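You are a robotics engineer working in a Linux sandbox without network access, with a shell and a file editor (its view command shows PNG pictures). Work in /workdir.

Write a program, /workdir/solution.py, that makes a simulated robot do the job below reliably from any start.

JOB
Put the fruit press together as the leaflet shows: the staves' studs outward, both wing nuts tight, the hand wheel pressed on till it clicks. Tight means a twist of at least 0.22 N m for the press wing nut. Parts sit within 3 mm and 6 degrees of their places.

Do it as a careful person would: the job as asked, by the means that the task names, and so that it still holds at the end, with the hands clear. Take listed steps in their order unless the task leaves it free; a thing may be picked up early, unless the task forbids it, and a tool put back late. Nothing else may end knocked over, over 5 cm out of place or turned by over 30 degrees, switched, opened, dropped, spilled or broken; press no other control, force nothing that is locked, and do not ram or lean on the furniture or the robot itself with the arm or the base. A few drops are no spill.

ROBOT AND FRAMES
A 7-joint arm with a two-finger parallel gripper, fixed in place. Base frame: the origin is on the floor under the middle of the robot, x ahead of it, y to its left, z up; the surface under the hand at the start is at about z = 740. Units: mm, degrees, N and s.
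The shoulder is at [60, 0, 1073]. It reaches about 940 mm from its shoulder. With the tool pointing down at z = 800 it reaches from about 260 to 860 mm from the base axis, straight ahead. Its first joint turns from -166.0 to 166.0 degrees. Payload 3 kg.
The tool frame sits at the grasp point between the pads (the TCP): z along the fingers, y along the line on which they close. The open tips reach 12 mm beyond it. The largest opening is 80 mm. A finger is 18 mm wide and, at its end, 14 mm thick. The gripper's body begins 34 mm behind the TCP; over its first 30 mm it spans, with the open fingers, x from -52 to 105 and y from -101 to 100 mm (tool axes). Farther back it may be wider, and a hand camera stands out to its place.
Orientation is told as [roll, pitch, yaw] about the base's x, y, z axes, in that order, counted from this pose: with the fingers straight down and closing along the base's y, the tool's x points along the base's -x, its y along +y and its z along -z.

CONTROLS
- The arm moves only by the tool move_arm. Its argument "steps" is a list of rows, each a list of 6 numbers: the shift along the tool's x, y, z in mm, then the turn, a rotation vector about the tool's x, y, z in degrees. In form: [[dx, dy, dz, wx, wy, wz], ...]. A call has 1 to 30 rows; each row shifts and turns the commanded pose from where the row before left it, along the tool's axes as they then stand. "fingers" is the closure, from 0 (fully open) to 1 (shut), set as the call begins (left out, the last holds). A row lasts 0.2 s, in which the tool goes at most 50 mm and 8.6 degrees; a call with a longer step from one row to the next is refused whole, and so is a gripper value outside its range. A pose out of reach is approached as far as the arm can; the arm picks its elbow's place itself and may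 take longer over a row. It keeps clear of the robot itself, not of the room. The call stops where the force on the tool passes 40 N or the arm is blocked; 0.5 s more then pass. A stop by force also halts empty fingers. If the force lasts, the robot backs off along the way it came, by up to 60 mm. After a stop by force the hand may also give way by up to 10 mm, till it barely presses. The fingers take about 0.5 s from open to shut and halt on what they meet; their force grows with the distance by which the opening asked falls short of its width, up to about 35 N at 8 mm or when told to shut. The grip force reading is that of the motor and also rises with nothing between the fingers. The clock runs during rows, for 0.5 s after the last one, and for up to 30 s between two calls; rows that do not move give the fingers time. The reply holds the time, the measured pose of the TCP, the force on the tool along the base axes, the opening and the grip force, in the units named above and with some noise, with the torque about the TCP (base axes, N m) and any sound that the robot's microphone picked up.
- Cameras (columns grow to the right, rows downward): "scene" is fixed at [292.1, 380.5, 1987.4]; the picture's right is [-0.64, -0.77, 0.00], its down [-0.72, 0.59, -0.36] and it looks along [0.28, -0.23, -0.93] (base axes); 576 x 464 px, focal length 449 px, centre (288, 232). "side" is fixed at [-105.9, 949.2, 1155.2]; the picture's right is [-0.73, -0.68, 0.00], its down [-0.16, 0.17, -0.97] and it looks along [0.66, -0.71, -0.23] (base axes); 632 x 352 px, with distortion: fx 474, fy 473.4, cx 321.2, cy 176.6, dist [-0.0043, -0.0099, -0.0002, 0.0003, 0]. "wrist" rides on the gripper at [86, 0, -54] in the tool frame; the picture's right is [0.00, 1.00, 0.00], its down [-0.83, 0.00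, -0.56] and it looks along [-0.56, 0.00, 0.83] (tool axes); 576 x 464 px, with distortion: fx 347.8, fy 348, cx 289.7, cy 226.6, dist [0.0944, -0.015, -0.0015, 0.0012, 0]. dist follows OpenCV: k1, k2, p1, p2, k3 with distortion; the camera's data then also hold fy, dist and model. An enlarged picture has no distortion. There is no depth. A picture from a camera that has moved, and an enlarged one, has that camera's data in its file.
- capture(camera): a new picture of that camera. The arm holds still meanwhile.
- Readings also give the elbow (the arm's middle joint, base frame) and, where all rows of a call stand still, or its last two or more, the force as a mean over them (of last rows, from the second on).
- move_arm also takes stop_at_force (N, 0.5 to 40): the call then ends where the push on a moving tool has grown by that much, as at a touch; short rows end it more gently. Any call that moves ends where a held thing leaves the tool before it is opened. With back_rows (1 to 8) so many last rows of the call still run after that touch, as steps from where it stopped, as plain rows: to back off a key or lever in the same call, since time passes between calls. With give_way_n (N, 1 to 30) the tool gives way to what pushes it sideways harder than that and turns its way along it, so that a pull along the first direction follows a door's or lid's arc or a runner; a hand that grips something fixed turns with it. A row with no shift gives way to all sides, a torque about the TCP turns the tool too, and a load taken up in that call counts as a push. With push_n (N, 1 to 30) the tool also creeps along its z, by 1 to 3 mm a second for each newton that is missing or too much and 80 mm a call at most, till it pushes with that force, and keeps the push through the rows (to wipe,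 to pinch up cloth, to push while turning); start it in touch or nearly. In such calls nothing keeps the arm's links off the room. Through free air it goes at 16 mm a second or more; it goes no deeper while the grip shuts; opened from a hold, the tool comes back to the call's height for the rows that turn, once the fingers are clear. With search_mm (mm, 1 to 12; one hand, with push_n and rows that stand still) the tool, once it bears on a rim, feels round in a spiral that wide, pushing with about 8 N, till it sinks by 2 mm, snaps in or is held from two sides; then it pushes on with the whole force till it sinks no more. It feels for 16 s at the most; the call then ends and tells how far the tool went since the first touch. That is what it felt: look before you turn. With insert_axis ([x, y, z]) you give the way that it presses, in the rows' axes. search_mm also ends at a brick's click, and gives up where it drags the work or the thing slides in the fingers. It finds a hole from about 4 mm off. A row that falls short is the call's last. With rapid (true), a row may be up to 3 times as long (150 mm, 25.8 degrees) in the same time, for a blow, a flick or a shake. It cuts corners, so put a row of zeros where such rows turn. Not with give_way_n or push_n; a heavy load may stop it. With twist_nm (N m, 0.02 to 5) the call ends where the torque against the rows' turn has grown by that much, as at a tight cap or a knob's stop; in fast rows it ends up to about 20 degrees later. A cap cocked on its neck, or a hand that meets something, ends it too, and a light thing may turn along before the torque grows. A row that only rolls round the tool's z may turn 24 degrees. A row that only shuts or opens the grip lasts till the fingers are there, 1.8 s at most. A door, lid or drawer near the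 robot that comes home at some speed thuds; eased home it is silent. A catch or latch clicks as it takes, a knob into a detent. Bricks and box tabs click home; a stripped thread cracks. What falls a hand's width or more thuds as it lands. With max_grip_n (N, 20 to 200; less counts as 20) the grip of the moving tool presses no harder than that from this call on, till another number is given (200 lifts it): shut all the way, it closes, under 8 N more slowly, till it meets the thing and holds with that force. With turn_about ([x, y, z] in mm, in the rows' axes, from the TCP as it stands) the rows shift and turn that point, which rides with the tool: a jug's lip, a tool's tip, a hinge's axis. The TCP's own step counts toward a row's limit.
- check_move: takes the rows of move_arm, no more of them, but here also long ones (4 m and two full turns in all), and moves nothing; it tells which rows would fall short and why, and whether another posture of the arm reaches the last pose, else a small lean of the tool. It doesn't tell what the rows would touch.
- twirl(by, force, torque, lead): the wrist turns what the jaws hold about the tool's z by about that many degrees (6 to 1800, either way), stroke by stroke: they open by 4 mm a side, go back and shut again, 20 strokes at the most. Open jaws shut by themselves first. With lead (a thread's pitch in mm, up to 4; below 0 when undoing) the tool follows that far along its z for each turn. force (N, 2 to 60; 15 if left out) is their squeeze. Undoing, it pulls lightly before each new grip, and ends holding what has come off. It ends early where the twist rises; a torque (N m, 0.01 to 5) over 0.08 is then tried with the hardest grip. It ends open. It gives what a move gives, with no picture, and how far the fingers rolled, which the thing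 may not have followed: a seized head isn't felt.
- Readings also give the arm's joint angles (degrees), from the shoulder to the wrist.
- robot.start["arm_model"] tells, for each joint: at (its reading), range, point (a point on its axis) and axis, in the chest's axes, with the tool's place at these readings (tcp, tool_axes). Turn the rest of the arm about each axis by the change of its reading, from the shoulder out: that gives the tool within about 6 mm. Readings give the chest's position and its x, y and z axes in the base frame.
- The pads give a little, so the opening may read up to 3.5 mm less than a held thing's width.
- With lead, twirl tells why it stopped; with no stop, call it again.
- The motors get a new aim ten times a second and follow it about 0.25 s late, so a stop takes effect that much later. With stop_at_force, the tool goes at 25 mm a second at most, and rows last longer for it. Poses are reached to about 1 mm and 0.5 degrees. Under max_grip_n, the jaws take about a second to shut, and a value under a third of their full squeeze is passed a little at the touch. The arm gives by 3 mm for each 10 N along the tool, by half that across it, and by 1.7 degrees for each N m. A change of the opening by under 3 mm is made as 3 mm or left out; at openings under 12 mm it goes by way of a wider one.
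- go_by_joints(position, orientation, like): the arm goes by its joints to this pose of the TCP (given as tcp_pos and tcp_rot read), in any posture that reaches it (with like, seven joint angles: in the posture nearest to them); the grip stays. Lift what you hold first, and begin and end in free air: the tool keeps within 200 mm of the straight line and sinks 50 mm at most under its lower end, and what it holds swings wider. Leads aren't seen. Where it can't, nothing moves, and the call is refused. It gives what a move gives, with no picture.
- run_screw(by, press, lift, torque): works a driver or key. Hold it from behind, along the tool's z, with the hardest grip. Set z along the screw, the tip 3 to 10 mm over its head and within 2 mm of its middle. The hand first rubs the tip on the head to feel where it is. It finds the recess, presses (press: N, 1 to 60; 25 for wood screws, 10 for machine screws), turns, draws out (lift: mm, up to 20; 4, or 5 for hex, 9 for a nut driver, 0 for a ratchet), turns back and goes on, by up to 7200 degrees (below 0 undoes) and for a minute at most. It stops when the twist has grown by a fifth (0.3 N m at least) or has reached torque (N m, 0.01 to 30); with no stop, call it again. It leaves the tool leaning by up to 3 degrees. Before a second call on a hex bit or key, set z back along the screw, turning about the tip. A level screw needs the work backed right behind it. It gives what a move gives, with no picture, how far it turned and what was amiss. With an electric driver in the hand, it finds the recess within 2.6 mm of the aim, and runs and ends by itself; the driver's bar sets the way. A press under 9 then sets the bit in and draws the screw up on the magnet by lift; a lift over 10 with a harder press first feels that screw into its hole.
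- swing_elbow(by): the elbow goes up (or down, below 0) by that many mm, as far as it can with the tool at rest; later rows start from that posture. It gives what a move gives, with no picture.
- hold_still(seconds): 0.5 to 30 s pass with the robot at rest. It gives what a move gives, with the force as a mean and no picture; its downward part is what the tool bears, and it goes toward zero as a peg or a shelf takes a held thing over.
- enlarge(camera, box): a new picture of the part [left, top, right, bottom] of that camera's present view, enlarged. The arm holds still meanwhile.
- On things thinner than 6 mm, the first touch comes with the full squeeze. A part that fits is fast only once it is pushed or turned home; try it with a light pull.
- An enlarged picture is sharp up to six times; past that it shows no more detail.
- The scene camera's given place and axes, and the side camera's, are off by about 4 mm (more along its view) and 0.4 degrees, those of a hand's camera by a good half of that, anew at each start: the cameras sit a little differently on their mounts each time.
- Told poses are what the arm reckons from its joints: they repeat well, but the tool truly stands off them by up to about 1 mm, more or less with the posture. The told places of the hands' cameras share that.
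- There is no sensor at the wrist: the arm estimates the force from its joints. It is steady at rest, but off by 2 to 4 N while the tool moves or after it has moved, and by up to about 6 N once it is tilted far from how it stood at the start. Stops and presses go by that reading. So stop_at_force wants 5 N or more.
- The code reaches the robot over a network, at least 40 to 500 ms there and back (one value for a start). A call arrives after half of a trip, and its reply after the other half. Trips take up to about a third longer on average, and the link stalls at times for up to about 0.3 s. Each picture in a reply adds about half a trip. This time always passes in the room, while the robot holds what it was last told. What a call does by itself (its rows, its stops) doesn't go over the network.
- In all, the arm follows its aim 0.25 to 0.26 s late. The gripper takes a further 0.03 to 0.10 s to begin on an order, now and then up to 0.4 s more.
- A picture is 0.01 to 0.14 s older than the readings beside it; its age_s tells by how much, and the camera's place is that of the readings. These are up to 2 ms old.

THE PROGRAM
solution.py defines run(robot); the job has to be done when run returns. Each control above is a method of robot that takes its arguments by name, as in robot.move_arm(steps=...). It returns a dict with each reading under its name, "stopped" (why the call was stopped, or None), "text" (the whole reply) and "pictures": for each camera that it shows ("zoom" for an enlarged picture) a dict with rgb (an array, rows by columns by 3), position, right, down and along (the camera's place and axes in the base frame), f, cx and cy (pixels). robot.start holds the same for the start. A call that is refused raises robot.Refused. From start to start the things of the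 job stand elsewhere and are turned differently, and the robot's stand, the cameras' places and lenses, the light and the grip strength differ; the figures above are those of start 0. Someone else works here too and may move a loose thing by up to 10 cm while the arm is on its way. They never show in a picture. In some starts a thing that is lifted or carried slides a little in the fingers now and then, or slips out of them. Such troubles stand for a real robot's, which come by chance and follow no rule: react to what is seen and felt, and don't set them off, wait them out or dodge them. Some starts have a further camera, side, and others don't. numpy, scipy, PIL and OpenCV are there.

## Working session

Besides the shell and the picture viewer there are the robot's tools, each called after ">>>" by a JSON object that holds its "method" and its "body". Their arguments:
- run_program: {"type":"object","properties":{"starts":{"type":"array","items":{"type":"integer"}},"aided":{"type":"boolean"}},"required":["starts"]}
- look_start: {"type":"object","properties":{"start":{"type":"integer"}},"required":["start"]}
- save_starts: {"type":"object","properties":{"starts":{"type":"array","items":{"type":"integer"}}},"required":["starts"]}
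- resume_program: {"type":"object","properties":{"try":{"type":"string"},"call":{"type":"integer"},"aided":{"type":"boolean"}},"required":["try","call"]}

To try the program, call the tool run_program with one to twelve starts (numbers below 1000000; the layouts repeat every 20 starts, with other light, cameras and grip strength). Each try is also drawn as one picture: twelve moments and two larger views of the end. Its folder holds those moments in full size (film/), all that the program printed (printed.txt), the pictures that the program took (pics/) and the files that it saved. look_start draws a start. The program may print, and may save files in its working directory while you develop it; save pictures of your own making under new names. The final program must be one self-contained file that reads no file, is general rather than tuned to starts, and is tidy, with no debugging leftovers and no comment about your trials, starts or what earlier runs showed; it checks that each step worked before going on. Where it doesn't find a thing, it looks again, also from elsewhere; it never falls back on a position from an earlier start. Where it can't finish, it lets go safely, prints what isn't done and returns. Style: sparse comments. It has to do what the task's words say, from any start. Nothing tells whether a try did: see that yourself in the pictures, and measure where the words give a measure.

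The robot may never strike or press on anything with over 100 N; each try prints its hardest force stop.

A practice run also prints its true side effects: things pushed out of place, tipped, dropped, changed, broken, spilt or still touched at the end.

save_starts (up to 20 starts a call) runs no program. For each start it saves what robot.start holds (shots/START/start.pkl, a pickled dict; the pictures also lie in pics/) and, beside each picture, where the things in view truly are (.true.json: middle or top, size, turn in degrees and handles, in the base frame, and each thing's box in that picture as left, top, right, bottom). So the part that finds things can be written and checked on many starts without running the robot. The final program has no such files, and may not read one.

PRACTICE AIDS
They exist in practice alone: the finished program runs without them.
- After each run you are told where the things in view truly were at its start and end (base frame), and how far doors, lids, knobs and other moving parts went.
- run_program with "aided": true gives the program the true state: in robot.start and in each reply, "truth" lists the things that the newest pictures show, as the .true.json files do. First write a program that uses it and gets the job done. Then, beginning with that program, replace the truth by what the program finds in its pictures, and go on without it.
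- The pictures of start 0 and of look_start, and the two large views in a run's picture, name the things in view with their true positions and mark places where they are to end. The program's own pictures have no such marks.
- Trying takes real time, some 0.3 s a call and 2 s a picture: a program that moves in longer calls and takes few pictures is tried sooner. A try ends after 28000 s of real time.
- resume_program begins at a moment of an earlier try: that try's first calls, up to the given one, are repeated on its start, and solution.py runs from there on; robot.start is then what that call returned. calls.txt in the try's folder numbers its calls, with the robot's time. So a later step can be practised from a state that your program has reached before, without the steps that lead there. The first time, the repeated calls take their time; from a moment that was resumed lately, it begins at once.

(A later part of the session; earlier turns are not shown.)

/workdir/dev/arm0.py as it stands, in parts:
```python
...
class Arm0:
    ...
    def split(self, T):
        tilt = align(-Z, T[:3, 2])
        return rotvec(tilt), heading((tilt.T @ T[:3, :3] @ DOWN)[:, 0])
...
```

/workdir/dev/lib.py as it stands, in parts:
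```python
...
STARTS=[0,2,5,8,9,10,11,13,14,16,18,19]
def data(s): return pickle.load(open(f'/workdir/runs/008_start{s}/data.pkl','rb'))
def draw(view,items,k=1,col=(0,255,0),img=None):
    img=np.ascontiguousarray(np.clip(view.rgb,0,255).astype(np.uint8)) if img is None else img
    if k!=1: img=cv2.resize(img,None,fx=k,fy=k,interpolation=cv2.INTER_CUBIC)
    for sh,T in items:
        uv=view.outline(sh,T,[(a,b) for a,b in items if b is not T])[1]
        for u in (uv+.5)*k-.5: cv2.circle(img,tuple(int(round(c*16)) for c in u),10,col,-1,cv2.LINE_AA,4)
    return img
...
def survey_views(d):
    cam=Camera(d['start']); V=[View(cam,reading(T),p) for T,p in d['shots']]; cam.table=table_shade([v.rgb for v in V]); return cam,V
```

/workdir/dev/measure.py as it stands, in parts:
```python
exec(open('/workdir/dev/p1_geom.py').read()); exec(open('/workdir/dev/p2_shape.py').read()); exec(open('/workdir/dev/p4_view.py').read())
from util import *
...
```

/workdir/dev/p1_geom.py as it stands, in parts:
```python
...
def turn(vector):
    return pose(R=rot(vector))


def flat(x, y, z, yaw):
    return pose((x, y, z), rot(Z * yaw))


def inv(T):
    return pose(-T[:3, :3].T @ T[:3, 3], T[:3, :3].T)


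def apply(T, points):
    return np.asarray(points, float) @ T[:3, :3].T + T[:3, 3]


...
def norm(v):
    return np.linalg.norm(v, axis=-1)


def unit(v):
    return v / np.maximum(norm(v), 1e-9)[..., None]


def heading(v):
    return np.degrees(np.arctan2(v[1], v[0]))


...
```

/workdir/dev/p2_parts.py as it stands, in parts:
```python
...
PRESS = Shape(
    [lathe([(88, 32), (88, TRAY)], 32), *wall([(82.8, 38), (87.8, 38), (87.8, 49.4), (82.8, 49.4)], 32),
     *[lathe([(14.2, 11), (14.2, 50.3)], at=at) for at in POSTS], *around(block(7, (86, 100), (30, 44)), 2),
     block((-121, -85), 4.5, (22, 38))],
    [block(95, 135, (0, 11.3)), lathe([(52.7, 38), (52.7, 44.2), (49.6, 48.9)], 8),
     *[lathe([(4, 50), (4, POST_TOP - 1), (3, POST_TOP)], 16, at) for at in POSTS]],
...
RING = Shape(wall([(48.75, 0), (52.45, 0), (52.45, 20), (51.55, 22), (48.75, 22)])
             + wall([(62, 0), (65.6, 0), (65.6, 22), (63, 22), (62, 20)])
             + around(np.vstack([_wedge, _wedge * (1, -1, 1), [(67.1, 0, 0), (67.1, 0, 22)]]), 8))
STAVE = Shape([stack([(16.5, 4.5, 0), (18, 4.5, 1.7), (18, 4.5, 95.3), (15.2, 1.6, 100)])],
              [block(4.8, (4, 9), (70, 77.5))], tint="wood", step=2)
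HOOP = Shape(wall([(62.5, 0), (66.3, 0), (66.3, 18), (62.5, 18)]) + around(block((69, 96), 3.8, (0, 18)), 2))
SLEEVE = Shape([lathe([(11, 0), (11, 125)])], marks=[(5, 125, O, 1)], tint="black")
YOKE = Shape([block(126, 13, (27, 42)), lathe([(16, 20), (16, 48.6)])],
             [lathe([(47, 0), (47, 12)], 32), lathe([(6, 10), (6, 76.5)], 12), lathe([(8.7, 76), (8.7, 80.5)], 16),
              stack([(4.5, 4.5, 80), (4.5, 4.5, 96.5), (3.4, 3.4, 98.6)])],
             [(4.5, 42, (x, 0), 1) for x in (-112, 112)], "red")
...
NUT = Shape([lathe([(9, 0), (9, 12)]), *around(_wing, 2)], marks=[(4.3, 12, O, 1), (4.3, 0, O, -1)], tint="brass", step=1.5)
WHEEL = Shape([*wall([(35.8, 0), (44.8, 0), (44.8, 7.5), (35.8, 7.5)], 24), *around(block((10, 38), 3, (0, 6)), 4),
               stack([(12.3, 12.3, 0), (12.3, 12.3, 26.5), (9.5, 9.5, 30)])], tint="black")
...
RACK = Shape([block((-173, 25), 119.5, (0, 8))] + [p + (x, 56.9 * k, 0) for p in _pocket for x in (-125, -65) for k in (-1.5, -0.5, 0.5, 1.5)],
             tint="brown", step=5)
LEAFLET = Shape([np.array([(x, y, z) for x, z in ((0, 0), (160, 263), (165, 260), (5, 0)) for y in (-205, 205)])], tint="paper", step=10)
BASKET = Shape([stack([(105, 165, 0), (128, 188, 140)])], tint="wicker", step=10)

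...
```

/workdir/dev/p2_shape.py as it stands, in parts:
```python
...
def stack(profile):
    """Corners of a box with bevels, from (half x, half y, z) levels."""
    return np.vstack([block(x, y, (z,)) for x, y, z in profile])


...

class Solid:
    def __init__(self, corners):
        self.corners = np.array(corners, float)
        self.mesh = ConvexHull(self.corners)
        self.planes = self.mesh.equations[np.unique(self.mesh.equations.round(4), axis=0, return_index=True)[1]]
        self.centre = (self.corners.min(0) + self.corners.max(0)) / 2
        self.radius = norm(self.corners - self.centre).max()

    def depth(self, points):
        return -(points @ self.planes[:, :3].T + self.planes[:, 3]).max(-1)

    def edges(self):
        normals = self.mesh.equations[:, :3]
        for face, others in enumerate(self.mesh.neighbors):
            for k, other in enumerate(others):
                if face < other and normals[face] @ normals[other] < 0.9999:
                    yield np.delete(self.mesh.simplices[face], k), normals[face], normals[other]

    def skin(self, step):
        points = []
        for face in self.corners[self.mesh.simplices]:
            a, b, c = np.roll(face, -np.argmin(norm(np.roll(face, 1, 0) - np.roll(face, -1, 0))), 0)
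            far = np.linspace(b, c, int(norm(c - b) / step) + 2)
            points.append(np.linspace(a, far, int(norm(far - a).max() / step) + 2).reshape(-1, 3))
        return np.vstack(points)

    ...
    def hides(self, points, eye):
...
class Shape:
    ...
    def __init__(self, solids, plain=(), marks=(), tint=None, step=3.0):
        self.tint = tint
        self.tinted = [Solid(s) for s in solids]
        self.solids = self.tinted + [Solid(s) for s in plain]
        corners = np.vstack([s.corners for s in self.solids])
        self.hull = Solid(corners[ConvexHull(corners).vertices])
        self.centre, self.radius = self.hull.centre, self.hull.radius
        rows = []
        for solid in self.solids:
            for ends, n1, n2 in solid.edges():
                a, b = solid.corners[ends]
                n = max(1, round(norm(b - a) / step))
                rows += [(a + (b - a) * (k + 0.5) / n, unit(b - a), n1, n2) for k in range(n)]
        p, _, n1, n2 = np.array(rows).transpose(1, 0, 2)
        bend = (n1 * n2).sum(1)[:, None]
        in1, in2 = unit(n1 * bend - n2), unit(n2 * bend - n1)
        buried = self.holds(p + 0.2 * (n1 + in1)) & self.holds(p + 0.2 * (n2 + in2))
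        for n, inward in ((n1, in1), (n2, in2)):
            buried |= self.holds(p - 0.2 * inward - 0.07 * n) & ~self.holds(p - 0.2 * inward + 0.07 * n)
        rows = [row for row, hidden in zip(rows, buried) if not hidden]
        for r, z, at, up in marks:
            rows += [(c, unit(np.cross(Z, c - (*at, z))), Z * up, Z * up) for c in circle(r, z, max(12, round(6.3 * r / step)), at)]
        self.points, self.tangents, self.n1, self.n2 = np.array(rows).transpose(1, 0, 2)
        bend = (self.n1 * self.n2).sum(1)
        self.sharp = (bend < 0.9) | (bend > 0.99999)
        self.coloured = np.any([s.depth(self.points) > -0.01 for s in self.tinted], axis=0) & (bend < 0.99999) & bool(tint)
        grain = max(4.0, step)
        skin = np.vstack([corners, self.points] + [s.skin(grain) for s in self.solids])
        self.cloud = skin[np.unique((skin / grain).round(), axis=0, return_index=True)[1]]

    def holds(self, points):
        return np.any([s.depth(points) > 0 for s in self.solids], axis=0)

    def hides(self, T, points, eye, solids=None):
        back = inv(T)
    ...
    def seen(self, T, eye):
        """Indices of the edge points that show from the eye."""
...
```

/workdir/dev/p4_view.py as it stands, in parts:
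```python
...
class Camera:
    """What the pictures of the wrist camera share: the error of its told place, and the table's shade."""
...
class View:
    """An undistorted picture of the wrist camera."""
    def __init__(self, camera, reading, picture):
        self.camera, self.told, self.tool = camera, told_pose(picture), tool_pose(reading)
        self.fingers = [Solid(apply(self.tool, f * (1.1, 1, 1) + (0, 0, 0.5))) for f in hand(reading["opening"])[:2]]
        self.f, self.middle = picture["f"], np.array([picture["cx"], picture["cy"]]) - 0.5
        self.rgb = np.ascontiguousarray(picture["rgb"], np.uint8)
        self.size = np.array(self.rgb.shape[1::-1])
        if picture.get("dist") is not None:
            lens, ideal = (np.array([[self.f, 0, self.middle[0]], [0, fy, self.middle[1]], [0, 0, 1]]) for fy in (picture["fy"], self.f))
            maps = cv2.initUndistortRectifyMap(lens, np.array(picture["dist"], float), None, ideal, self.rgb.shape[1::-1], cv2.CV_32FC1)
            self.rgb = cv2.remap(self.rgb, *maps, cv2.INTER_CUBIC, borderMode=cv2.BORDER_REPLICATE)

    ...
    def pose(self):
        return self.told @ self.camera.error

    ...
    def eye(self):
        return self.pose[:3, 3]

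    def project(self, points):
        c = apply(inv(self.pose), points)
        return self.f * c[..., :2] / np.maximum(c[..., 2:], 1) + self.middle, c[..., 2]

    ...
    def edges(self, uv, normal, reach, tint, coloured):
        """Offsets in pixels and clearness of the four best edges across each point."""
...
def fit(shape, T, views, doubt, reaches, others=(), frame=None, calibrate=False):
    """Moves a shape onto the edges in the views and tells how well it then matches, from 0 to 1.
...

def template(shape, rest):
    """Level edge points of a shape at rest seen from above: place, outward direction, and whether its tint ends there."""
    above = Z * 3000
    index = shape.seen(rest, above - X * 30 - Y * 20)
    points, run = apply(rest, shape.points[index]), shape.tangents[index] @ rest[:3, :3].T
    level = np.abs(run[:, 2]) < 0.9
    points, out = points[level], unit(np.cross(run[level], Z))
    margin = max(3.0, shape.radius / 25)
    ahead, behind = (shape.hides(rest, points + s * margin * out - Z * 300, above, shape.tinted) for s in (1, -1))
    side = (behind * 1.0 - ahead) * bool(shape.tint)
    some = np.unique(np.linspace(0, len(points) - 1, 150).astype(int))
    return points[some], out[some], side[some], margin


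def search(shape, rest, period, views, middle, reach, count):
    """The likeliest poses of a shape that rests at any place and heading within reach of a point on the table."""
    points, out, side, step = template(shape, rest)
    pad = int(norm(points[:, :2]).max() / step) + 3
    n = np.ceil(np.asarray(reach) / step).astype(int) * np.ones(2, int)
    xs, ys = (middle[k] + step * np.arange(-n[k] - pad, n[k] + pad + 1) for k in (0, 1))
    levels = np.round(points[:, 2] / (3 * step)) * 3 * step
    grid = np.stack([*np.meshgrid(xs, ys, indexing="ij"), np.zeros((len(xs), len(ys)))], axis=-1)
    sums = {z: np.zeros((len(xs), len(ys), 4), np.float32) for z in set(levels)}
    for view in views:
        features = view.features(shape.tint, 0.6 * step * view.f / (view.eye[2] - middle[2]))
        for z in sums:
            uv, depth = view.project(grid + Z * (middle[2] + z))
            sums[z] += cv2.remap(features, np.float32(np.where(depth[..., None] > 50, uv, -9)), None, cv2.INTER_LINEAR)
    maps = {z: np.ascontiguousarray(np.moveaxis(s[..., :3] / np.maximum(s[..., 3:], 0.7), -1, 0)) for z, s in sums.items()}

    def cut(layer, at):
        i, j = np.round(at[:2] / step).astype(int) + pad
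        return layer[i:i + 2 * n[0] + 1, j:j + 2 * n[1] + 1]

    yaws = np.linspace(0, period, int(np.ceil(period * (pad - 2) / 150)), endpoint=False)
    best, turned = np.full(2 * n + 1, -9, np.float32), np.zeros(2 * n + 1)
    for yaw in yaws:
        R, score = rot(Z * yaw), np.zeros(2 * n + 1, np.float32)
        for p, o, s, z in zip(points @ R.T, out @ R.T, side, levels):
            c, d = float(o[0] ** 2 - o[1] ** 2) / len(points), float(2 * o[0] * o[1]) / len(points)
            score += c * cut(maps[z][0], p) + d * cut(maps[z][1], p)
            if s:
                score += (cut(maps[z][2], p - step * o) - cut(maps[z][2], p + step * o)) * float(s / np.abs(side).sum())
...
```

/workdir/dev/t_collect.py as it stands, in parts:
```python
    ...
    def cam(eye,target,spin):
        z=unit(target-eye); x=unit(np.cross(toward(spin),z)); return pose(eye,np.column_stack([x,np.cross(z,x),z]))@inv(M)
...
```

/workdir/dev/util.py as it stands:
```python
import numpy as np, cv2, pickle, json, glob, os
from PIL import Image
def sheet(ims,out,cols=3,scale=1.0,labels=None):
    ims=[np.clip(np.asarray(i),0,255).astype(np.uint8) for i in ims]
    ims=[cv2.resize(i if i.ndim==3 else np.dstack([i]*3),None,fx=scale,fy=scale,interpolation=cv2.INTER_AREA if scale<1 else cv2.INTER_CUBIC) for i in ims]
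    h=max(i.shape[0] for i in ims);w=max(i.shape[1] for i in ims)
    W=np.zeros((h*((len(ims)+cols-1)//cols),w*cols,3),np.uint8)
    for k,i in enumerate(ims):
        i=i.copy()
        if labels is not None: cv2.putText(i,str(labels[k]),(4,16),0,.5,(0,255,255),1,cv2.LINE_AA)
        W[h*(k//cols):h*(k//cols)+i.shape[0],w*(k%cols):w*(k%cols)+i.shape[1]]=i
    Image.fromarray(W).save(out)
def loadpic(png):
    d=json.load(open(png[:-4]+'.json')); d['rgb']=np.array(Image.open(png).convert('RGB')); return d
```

View /tmp/a.png

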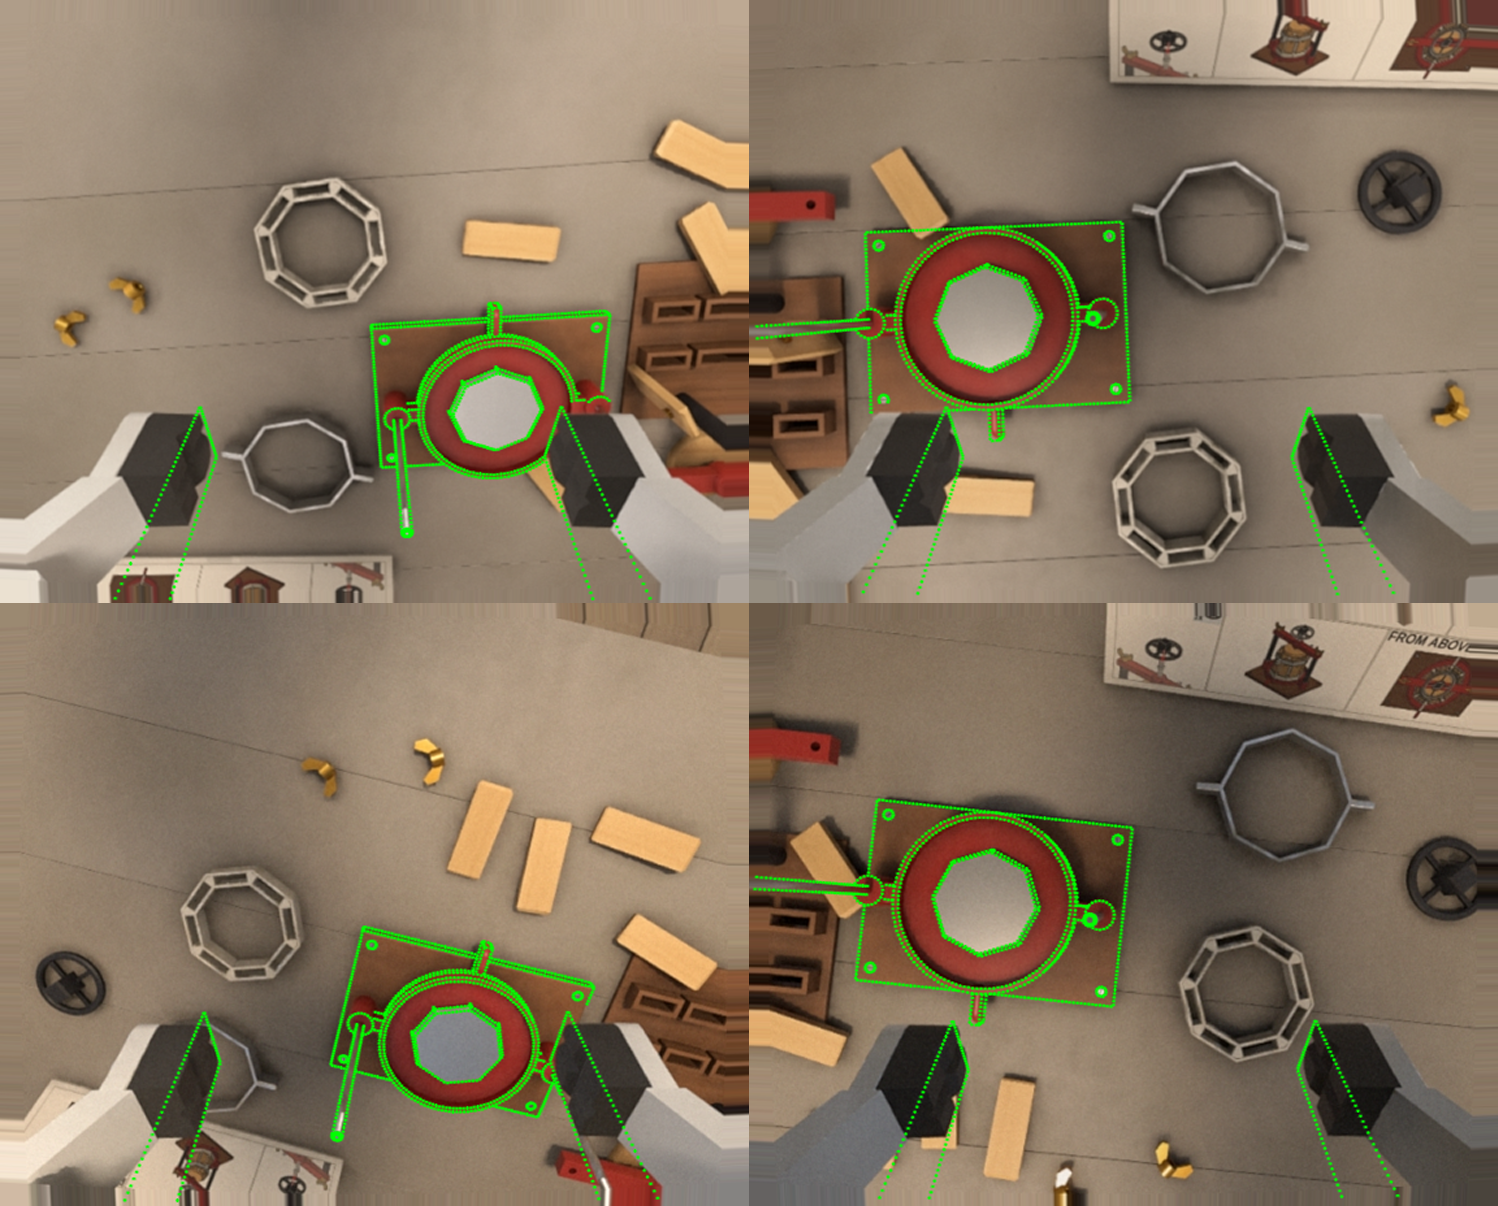

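```bash
cd /workdir; python3 - <<'EOF'
s=open('dev/p2_shape.py').read()
a=s.index('        rows = []\n        for solid in self.solids:'); b=s.index('        for r, z, at, up in marks:')
s=s[:a]+'''        rows = [row for solid in self.solids for row in solid.bare_edges(step, [s for s in self.solids if s is not solid])]
'''+s[b:]
a=s.index('    def edges(self):'); b=s.index('    def skin(self, step):')
s=s[:a]+'''    def bare_edges(self, step, others):
        """Points on the edges that the other solids leave bare, each with its tangent and its two faces' normals."""
        normals, rows = self.mesh.equations[:, :3], []
        for face, neighbours in enumerate(self.mesh.neighbors):
            for k, other in enumerate(neighbours):
                if face < other and normals[face] @ normals[other] < 0.9999:
                    a, b = self.corners[np.delete(self.mesh.simplices[face], k)]
                    n = max(1, round(norm(b - a) / step))
                    rows += [(a + (b - a) * (i + 0.5) / n, unit(b - a), normals[face], normals[other]) for i in range(n)]
        p, _, n1, n2 = np.array(rows).transpose(1, 0, 2)
        bend = (n1 * n2).sum(1)[:, None]
        in1, in2 = unit(n1 * bend - n2), unit(n2 * bend - n1)
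        buried = within(others, p + 0.2 * (n1 + in1)) & within(others, p + 0.2 * (n2 + in2))
        for n, inward in ((n1, in1), (n2, in2)):
            buried |= within(others, p - 0.2 * inward - 0.07 * n) & ~within(others, p - 0.2 * inward + 0.07 * n)
        return [row for row, hidden in zip(rows, buried) if not hidden]

'''+s[b:]
s=s.replace('''    def holds(self, points):
        return np.any([s.depth(points) > 0 for s in self.solids], axis=0)

''','')
s=s.replace('''class Solid:
''','''def within(solids, points, depth=0.0):
    inside = np.zeros(len(points), bool)
    for solid in solids:
        inside |= solid.depth(points) > depth
    return inside


class Solid:
''')
s=s.replace("np.any([s.depth(self.points) > -0.01 for s in self.tinted], axis=0)","within(self.tinted, self.points, -0.01)")
open('dev/p2_shape.py','w').write(s)
s=open('dev/p4_view.py').read()
a=s.index('            lens, ideal ='); b=s.index('            self.rgb = cv2.remap(self.rgb')
s=s[:a]+'''            lens = np.array([[self.f, 0, self.middle[0]], [0, picture["fy"], self.middle[1]], [0, 0, 1]])
            self.f *= max(1.0, 1 + picture["dist"][0] * 0.85 * (norm(self.size) / 2 / self.f) ** 2)
            ideal = np.array([[self.f, 0, self.middle[0]], [0, self.f, self.middle[1]], [0, 0, 1]])
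            maps = cv2.initUndistortRectifyMap(lens, np.array(picture["dist"], float), None, ideal, self.rgb.shape[1::-1], cv2.CV_32FC1)
'''+s[b:]
open('dev/p4_view.py','w').write(s)
EOF
cat > /tmp/t.py <<'EOF'
import sys; sys.path.insert(0,'/workdir/dev')
from lib import *
LY=lambda z: pose((0,50,z))@turn(X*90)
K=[('basket',BASKET,[(np.eye(4),360)],1),('leaflet',LEAFLET,[(np.eye(4),360)],1),('rack',RACK,[(np.eye(4),360)],1),('sleeve',SLEEVE,[(pose(Z*8),1)],2),('yoke',YOKE,[(np.eye(4),180)],1),('ring',RING,[(np.eye(4),45)],1),('hoop',HOOP,[(np.eye(4),180)],1),('wheel',WHEEL,[(np.eye(4),90)],1),
('nut',NUT,[(pose((0,12,9))@turn(X*90),360)],2)]
for s in STARTS[:int(sys.argv[1])]:
    d=data(s); cam,V=survey_views(d)
    T=search(PRESS,np.eye(4),360,V,d['F'][:3,3],100,1)[0][1]
    T,q=fit(PRESS,T,V,(20,20,.3,.1,.1,10),(10,5,3,2)); 
    P,q2=fit(PRESS,T,V,(20,20,.3,.1,.1,10),(5,4,3,2,1.5,1,1),calibrate=True); print('start',s,P[:3,3],q2)
    for name,sh,rests,n in K:
        t=time.time(); o=''
        for rest,per in rests:
            for sc,T in search(sh,rest,per,V,apply(P,(0,0,0)),(560,800),n+2):
                T2,q=fit(sh,T,V,(15,15,2,1,1,10) if name!='nut' else (5,5,2,8,8,10),(8,4,2,1.2),[(PRESS,P)])
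                c=apply(T2,sh.centre); e=min([norm(c-x['centre']) for x in d['truth'] if name in x['name'].split()[-1]] or [-1])
                L=inv(P)@T2
                o+=' | %.2f q%.2f '%(sc,q)+('e%.1f'%e if e>=0 else '(%.0f %.0f %.0f %.0f)'%(*L[:3,3],heading(L[:,0])))
        print('  ',name,'%.1fs'%(time.time()-t),o)
EOF
python3 /tmp/t.py 3
```

```text
start 0 [689.85  99.18 739.74] 0.6742757420134472
   basket 0.6s  | 0.15 q0.09 (37 456 -1 180) | 0.15 q0.02 (40 -436 0 -180) | 0.15 q0.02 (299 -323 0 178)
   leaflet 0.7s  | 0.72 q0.19 (-439 328 -1 0) | 0.48 q0.48 (237 -344 3 -3) | 0.42 q0.00 (-412 565 -0 -29)
   rack 1.8s  | 0.84 q0.54 (25 285 -2 0) | 0.73 q0.22 (-72 16 -3 -180) | 0.63 q0.39 (25 228 -2 0)
   sleeve 0.6s  | 0.88 q0.66 e1.1 | 0.81 q0.55 e1.8 | 0.46 q0.03 e455.3 | 0.32 q0.09 e696.0
   yoke 1.2s  | 0.71 q0.56 e1.6 | 0.37 q0.18 e133.5 | 0.34 q0.08 e311.6
   ring 1.5s  | 0.54 q0.56 e1.2 | 0.40 q0.35 e284.4 | 0.21 q0.42 e283.6
   hoop 1.2s  | 0.54 q0.60 e2.4 | 0.51 q0.51 e285.4 | 0.27 q0.19 e242.8
   wheel 1.1s  | 0.44 q0.56 e2.1 | 0.25 q0.10 e405.6 | 0.19 q0.05 e435.2
   nut 1.3s  | 0.91 q0.56 e1.2 | 0.88 q0.55 e1.3 | 0.54 q0.21 e905.2 | 0.54 q0.26 e972.6
start 2 [691.09   1.08 739.67] 0.6939902449654198
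   basket 0.6s  | 0.15 q0.02 (286 -257 0 -1) | 0.14 q0.02 (36 -254 0 -179) | 0.14 q0.05 (203 -256 0 -180)
   leaflet 0.7s  | 0.55 q0.00 (422 -340 0 149) | 0.54 q0.59 (219 -260 2 -2) | 0.51 q0.00 (380 -412 0 149)
   rack 1.8s  | 0.84 q0.63 (25 285 -2 0) | 0.71 q0.17 (-75 15 4 180) | 0.62 q0.46 (25 342 -2 0)
   sleeve 0.6s  | 0.89 q0.74 e1.9 | 0.79 q0.62 e1.7 | 0.46 q0.05 e385.5 | 0.35 q0.05 e245.3
   yoke 1.3s  | 0.62 q0.64 e1.9 | 0.34 q0.20 e138.4 | 0.32 q0.10 e296.5
   ring 1.4s  | 0.56 q0.61 e1.4 | 0.42 q0.39 e326.8 | 0.22 q0.37 e302.0
   hoop 1.1s  | 0.56 q0.66 e2.1 | 0.47 q0.56 e325.3 | 0.27 q0.30 e276.2
   wheel 1.1s  | 0.52 q0.63 e1.7 | 0.25 q0.13 e442.0 | 0.22 q0.07 e472.0
   nut 1.3s  | 0.93 q0.57 e1.7 | 0.80 q0.51 e1.5 | 0.67 q0.22 e855.6 | 0.52 q0.23 e886.2
start 5 [690.29 100.06 740.8 ] 0.6725439425727592
   basket 0.6s  | 0.17 q0.03 (22 -420 1 180) | 0.17 q0.12 (31 439 -1 0) | 0.15 q0.03 (278 -324 0 -1)
   leaflet 0.7s  | 0.42 q0.50 (216 -349 3 -1) | 0.36 q0.37 (216 -427 2 -0) | 0.34 q0.01 (371 -289 0 159)
   rack 1.7s  | 0.70 q0.24 (-74 16 2 -180) | 0.69 q0.19 (-73 -14 0 180) | 0.63 q0.58 (-2 310 -2 -2)
   sleeve 0.5s  | 0.93 q0.61 e1.0 | 0.82 q0.53 e0.6 | 0.63 q0.15 e433.9 | 0.57 q0.15 e713.5
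   yoke 1.2s  | 0.76 q0.63 e0.6 | 0.35 q0.22 e134.4 | 0.35 q0.21 e131.4
   ring 1.4s  | 0.58 q0.58 e1.4 | 0.36 q0.36 e385.6 | 0.19 q0.23 e379.3
   hoop 1.1s  | 0.47 q0.49 e385.6 | 0.46 q0.60 e1.2 | 0.25 q0.18 e239.9
   wheel 1.0s  | 0.47 q0.61 e1.0 | 0.31 q0.05 e544.1 | 0.25 q0.10 e489.7
   nut 1.4s  | 0.92 q0.56 e0.9 | 0.84 q0.49 e0.7 | 0.51 q0.17 e735.0 | 0.51 q0.17 e679.0
```

```bash
cd /workdir; cat > /tmp/t.py <<'EOF'
import sys; sys.path.insert(0,'/workdir/dev')
from lib import *
ims=[]
for s,c in ((0,'scene'),(11,'scene'),(16,'scene'),(0,'side'),(11,'side'),(10,'side')):
    d=data(s); cam=Camera(d['start']); v=View(cam,d['start'],d['start']['pictures'][c]); v.fingers=[]
    P=flat(690,{0:100,11:50,16:0,10:200}[s],740,0)
    ims.append(draw(v,[(BASKET,P@flat(330,470,0,0)),(LEAFLET,P@flat(230,-345,0,0))],k=1))
sheet(ims,'/tmp/a.png',3,1.0)
EOF
python3 /tmp/t.py
```

```text
(no output)
```

View /tmp/a.png

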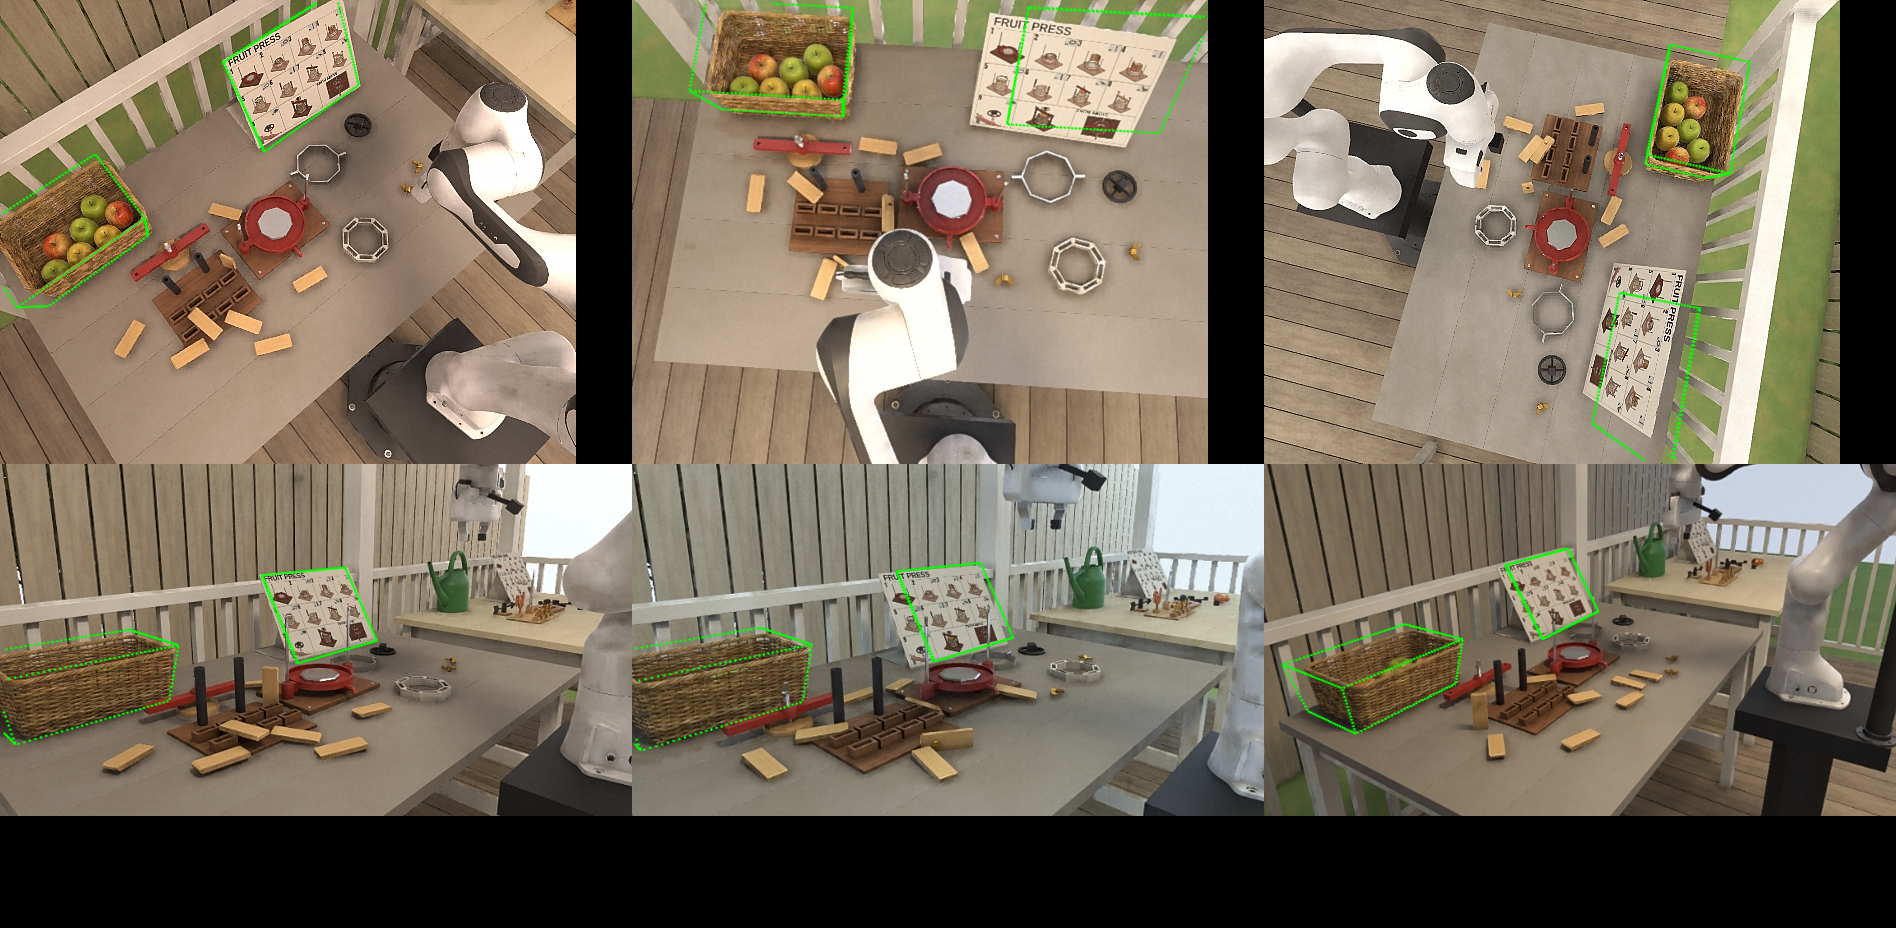

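```bash
cd /workdir; python3 - <<'EOF'
s=open('dev/p4_view.py').read()
a=s.index('def template('); b=s.index('    pad = int(')
s=s[:a]+'''def template(shape, rest, eye):
    """Level edge points of a shape at rest: place, outward direction, and whether its tint ends there."""
    index = shape.seen(rest, eye)
    points, run = apply(rest, shape.points[index]), shape.tangents[index] @ rest[:3, :3].T
    level = np.abs(run[:, 2]) < 0.9
    points, out = points[level], unit(np.cross(run[level], Z))
    step = max(3.0, shape.radius / 25)
    beyond = points + 400 * unit(points - eye)
    ahead, behind = (shape.hides(rest, beyond + s * step * out, eye, shape.tinted) for s in (1, -1))
    side = (behind * 1.0 - ahead) * bool(shape.tint)
    some = np.unique(np.linspace(0, len(points) - 1, 150).astype(int))
    return points[some], out[some], side[some], step


def search(shape, rest, views, middle, reach, count, headings=(0, 360), eye=(-30, -20, 3000)):
    """The likeliest poses of a shape that rests within reach of a point on the table, with their scores."""
    points, out, side, step = template(shape, rest, np.array(eye, float))
'''+s[b:]
s=s.replace("yaws = np.linspace(0, period, int(np.ceil(period * (pad - 2) / 150)), endpoint=False)","yaws = np.linspace(*headings, int(np.ceil(np.ptp(headings) * (pad - 2) / 150)), endpoint=False)")
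open('dev/p4_view.py','w').write(s)
s=open('dev/p2_parts.py').read()
s=s.replace("stack([(105, 165, 0), (128, 188, 140)])","stack([(102, 152, 0), (120, 170, 138)])")
open('dev/p2_parts.py','w').write(s)
EOF
cat > dev/p5_world.py <<'EOF'
# ---------------------------------------------------------------- what stands where

UPRIGHT = np.eye(4)
ON_TABLE, ANYHOW = (12, 12, 1.5, 0.3, 0.3, 10), (12, 12, 12, 15, 15, 15)


def lying(length, height, roll=0):
    return pose((0, length / 2, height)) @ turn(X * 90) @ turn(Z * roll)


class Kind:
    """rests lists the poses in which it may be found, each with the turn after which it looks the same."""

    def __init__(self, name, shape, count, rests, doubt=ON_TABLE, least=0.4):
        self.name, self.shape, self.count, self.rests, self.doubt, self.least = name, shape, count, rests, doubt, least


press = Kind("press", PRESS, 1, [(UPRIGHT, 360)])
leaflet = Kind("leaflet", LEAFLET, 1, [])
basket = Kind("basket", BASKET, 1, [])
rack = Kind("rack", RACK, 1, [(UPRIGHT, 360)], least=0.33)
sleeve = Kind("sleeve", SLEEVE, 2, [(pose(Z * 4), 1), (lying(125, 11), 180)], (12, 12, 6, 4, 4, 10), 0.33)
yoke = Kind("yoke", YOKE, 1, [(UPRIGHT, 180)])
ring = Kind("ring", RING, 1, [(UPRIGHT, 45)], least=0.45)
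hoop = Kind("hoop", HOOP, 1, [(UPRIGHT, 180)])
wheel = Kind("hand wheel", WHEEL, 1, [(UPRIGHT, 90)], least=0.33)
stave = Kind("stave", STAVE, 8, [(lying(100, z), 180) for z in (6, 20, 31)] + [(lying(100, 18, 90), 180), (pose(Z * 3), 180)], ANYHOW, 0.33)
nut = Kind("wing nut", NUT, 2, [(lying(25, 9), 360), (UPRIGHT, 180)], (8, 8, 4, 10, 10, 10), 0.33)
LOOSE = [sleeve, yoke, ring, hoop, wheel, stave, nut]


class Thing:
    def __init__(self, kind, T):
        self.kind, self.shape, self.T = kind, kind.shape, T
        self.placed = False

    @property
    def centre(self):
        return apply(self.T, self.shape.centre)


class World:
    def __init__(self, table):
        self.table = table
        self.things = []

    def all(self, kind):
        return [t for t in self.things if t.kind is kind]

    def around(self, point, reach, *leave):
        return [t for t in self.things if t not in leave and norm(t.centre - point) < reach + t.shape.radius]

    def screens(self, point, *leave):
        return [(t.shape, t.T) for t in self.around(point, 220, *leave) if t.kind not in (leaflet, basket)]

    def taken(self, shape, T):
        """Whether a pose sinks into the table or into something already known."""
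        points = apply(T, shape.cloud[::1 + len(shape.cloud) // 300])
        shared = points[:, 2] < self.table - 5
        for other in self.around(apply(T, shape.centre), shape.radius):
            local = apply(inv(other.T), points)
            shared |= within(other.shape.solids, local, -1.5)
            if other.kind is leaflet:
                shared |= (local[:, 0] > 0) & (np.abs(local[:, 1]) < 205)
        return shared.mean() > 0.33

    def seek(self, kind, views, middle, reach):
        """Adds the things of a kind that are missing and show in the views."""
        wanted = kind.count - len(self.all(kind))
        if not wanted:
            return
        middle = np.array([*middle[:2], self.table])
        guesses = [g for rest, period in kind.rests for g in search(kind.shape, rest, views, middle, reach, 3 * wanted + 4, (0, period))]
        guesses.sort(key=lambda g: -g[0])
        found = []
        for score, T in guesses:
            centre = apply(T, kind.shape.centre)
            if score < 0.25 or self.taken(kind.shape, T) or any(q > 0.55 and norm(apply(F, kind.shape.centre) - centre) < 15 for q, F in found):
                continue
            T, quality = fit(kind.shape, T, views, kind.doubt, (9, 6, 3, 1.5, 1), self.screens(centre))
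            if quality > kind.least:
                found.append((quality, T))
        for quality, T in sorted(found, key=lambda f: -f[0]):
            if len(self.all(kind)) < kind.count and not self.taken(kind.shape, T):
                self.things.append(Thing(kind, T))
                self.things[-1].q = quality #dev

    def seek_backdrop(self, kind, views):
        """The leaflet and the basket face the same way as the press."""
        base = self.all(press)[0].T
        facing = heading(base[:, 0])
        guesses = search(kind.shape, UPRIGHT, views, base[:3, 3], 700, 8, (facing - 12, facing + 14), (-400, 0, 500))
        for score, T in guesses:
            if score > 0.2 and apply(inv(base), T[:3, 3])[0] > 0 and not self.taken(kind.shape, T):
                self.things.append(Thing(kind, T))
                self.things[-1].q = score #dev
                return


EOF
cat > /tmp/t.py <<'EOF'
import sys; sys.path.insert(0,'/workdir/dev')
from lib import *
out={}
for s in [int(a) for a in sys.argv[1:]] or STARTS:
    d=data(s); cam,V=survey_views(d); t=time.time()
    T=search(PRESS,np.eye(4),V,d['F'][:3,3],100,1)[0][1]
    T,q=fit(PRESS,T,V,(20,20,.3,.1,.1,10),(10,5,3,2)); 
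    P,q2=fit(PRESS,T,V,(20,20,.3,.1,.1,10),(5,4,3,2,1.5,1,1),calibrate=True)
    W=World(740.); W.things.append(Thing(press,P))
    for k in (leaflet,basket): W.seek_backdrop(k,V)
    for k in [rack]+LOOSE: W.seek(k,V,apply(P,(-70,0,0)),(500,700))
    o='start %d %.0fs'%(s,time.time()-t)
    for k in (leaflet,basket,rack):
        for th in W.all(k): L=inv(P)@th.T; o+=' %s %.2f (%.0f %.0f %.0f)'%(k.name,th.q,*L[:2,3],heading(L[:,0]))
    print(o); o='  '
    for k in LOOSE:
        o+=' %s%s'%(k.name[-5:],'' if len(W.all(k))==k.count else ' MISSING')
        for th in W.all(k):
            e=min(norm(th.centre-x['centre']) for x in d['truth'] if k.name in x['name'][-len(k.name):]); o+=' %.2f/%.0f'%(th.q,e)
    print(o); out[s]=(cam.error,[(th.kind.name,th.T) for th in W.things])
pickle.dump(out,open('/tmp/worlds.pkl','wb'))
EOF
python3 /tmp/t.py
```

```text
start 0 23s leaflet 0.29 (237 -339 -7) basket 0.44 (324 447 -2) rack 0.53 (25 285 0)
   leeve 0.67/1 0.58/2 yoke 0.60/2 ring 0.56/1 hoop 0.59/2 wheel 0.55/2 stave 0.64/4 0.64/5 0.61/4 0.60/4 0.60/4 0.60/4 0.59/5 0.57/5 g nut 0.56/1 0.55/1
start 2 25s leaflet 0.41 (216 -257 -2) basket 0.46 (325 447 -2) rack 0.62 (25 285 0)
   leeve 0.74/2 0.63/2 yoke 0.67/2 ring 0.61/1 hoop 0.66/2 wheel 0.63/2 stave 0.68/3 0.67/4 0.67/4 0.67/3 0.66/3 0.65/3 0.62/3 0.60/4 g nut 0.56/2 0.51/2
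start 5 23s leaflet 0.29 (216 -350 -2) basket 0.38 (324 456 -2) rack 0.58 (-2 310 -2)
   leeve 0.67/694 0.66/1 yoke 0.63/1 ring 0.58/1 hoop 0.60/1 wheel 0.60/1 stave 0.66/6 0.64/5 0.64/5 0.63/1 0.63/1 0.57/3 0.54/5 0.47/226 g nut 0.57/1 0.49/1
start 8 24s leaflet 0.23 (237 -319 4) basket 0.35 (324 465 -2) rack 0.63 (-27 309 -4)
   leeve 0.68/1 0.63/1 yoke 0.64/1 ring 0.63/1 hoop 0.67/1 wheel 0.70/1 stave 0.72/5 0.72/1 0.67/1 0.61/5 0.61/4 0.60/3 0.59/4 0.43/5 g nut 0.62/1 0.60/1
start 9 24s leaflet 0.34 (236 -350 4) basket 0.41 (325 447 -2) rack 0.58 (25 285 0)
   leeve 0.68/1 0.62/1 yoke 0.63/1 ring 0.57/1 hoop 0.61/1 wheel 0.58/1 stave 0.64/6 0.63/4 0.61/6 0.61/1 0.60/4 0.57/6 0.57/5 0.48/218 g nut 0.57/1 0.54/2
start 10 26s leaflet 0.27 (247 -288 -2) basket 0.42 (325 447 -2) rack 0.56 (25 285 0)
   leeve 0.80/2 0.63/1 yoke 0.62/1 ring 0.57/1 hoop 0.60/1 wheel 0.60/2 stave 0.67/4 0.66/2 0.66/4 0.65/4 0.64/0 0.63/4 0.59/3 0.56/5 g nut 0.51/1 0.48/1
start 11 25s leaflet 0.39 (206 -247 -7) basket 0.42 (325 447 -2) rack 0.62 (25 285 -0)
   leeve 0.73/1 0.69/1 yoke 0.65/1 ring 0.61/1 hoop 0.64/2 wheel 0.60/1 stave 0.69/5 0.67/5 0.66/3 0.64/5 0.58/3 0.57/3 0.56/4 0.46/6 g nut 0.58/2 0.54/1
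start 13 27s leaflet 0.35 (232 -291 -2) basket 0.46 (323 446 -2) rack 0.61 (25 285 0)
   leeve 0.74/1 0.70/1 yoke 0.66/1 ring 0.61/2 hoop 0.64/2 wheel 0.60/1 stave 0.64/4 0.64/5 0.63/4 0.63/5 0.62/5 0.61/3 0.55/4 0.54/3 g nut 0.59/2 0.53/2
start 14 23s leaflet 0.37 (237 -319 -2) basket 0.45 (324 447 -2) rack 0.60 (25 285 0)
   leeve 0.74/1 0.64/1 yoke 0.67/1 ring 0.60/2 hoop 0.64/2 wheel 0.59/2 stave 0.68/4 0.67/3 0.65/1 0.64/4 0.64/4 0.60/3 0.57/3 0.53/5 g nut 0.62/3 0.60/2
start 16 24s leaflet 0.30 (185 -257 -2) basket 0.48 (324 447 -2) rack 0.64 (25 285 0)
   leeve 0.59/3 0.54/2 yoke 0.67/2 ring 0.58/2 hoop 0.64/2 wheel 0.63/2 stave 0.74/4 0.66/5 0.62/4 0.62/7 0.61/5 0.60/5 0.56/4 0.51/4 g nut 0.55/2 0.54/2
start 18 25s leaflet 0.25 (236 -216 -2) basket 0.42 (325 447 -2) rack 0.70 (8 327 0)
   leeve 0.64/1 0.60/1 yoke 0.70/1 ring 0.61/1 hoop 0.62/2 wheel 0.65/1 stave 0.68/1 0.64/5 0.59/3 0.54/5 0.50/4 0.49/3 0.48/4 0.42/232 g nut 0.55/2 0.54/2
start 19 23s leaflet 0.34 (226 -257 4) basket 0.43 (324 447 -2) rack 0.54 (25 285 0)
   leeve 0.80/2 0.68/1 yoke 0.62/1 ring 0.58/1 hoop 0.62/1 wheel 0.60/2 stave 0.69/5 0.66/4 0.65/4 0.64/5 0.64/4 0.62/3 0.60/2 0.59/2 g nut 0.58/1 0.48/2
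```

```bash
cd /workdir; cat > /tmp/t2.py <<'EOF'
import sys; sys.path.insert(0,'/workdir/dev')
from lib import *
out=pickle.load(open('/tmp/worlds.pkl','rb')); KS={k.name:k for k in LOOSE+[press,rack,leaflet,basket]}
ims=[]
for s in (5,9,18):
    d=data(s); cam,V=survey_views(d); cam.error,th=out[s]
    items=[(KS[n].shape,T) for n,T in th if n in('stave','sleeve')]
    C=[apply(T,sh.centre) for sh,T in items]
    bad=[c for c in C if min(norm(c-x['centre']) for x in d['truth'])>20]+[np.array(x['centre']) for x in d['truth'] if x['name']=='basket stave' and min(norm(c-x['centre']) for c in C)>20]
    for c in bad:
        print(s,c)
        vs=sorted(V,key=lambda v:norm(v.project(c)[0]-(288,200)))[:2]
        for v in vs:
            u=np.clip(v.project(c)[0],70,v.size-70).astype(int); ims.append(draw(v,items,k=2)[2*u[1]-140:2*u[1]+140,2*u[0]-140:2*u[0]+140])
sheet(ims,'/tmp/a.png',6,1)
EOF
python3 /tmp/t2.py
```

```text
5 [ 240.78 -167.81  750.89]
5 [903.05 632.5  761.78]
5 [542. 544. 749.]
9 [903.14 634.52 765.58]
9 [552. 469. 755.]
18 [1123.68  147.55  747.12]
18 [930.  19. 746.]
```

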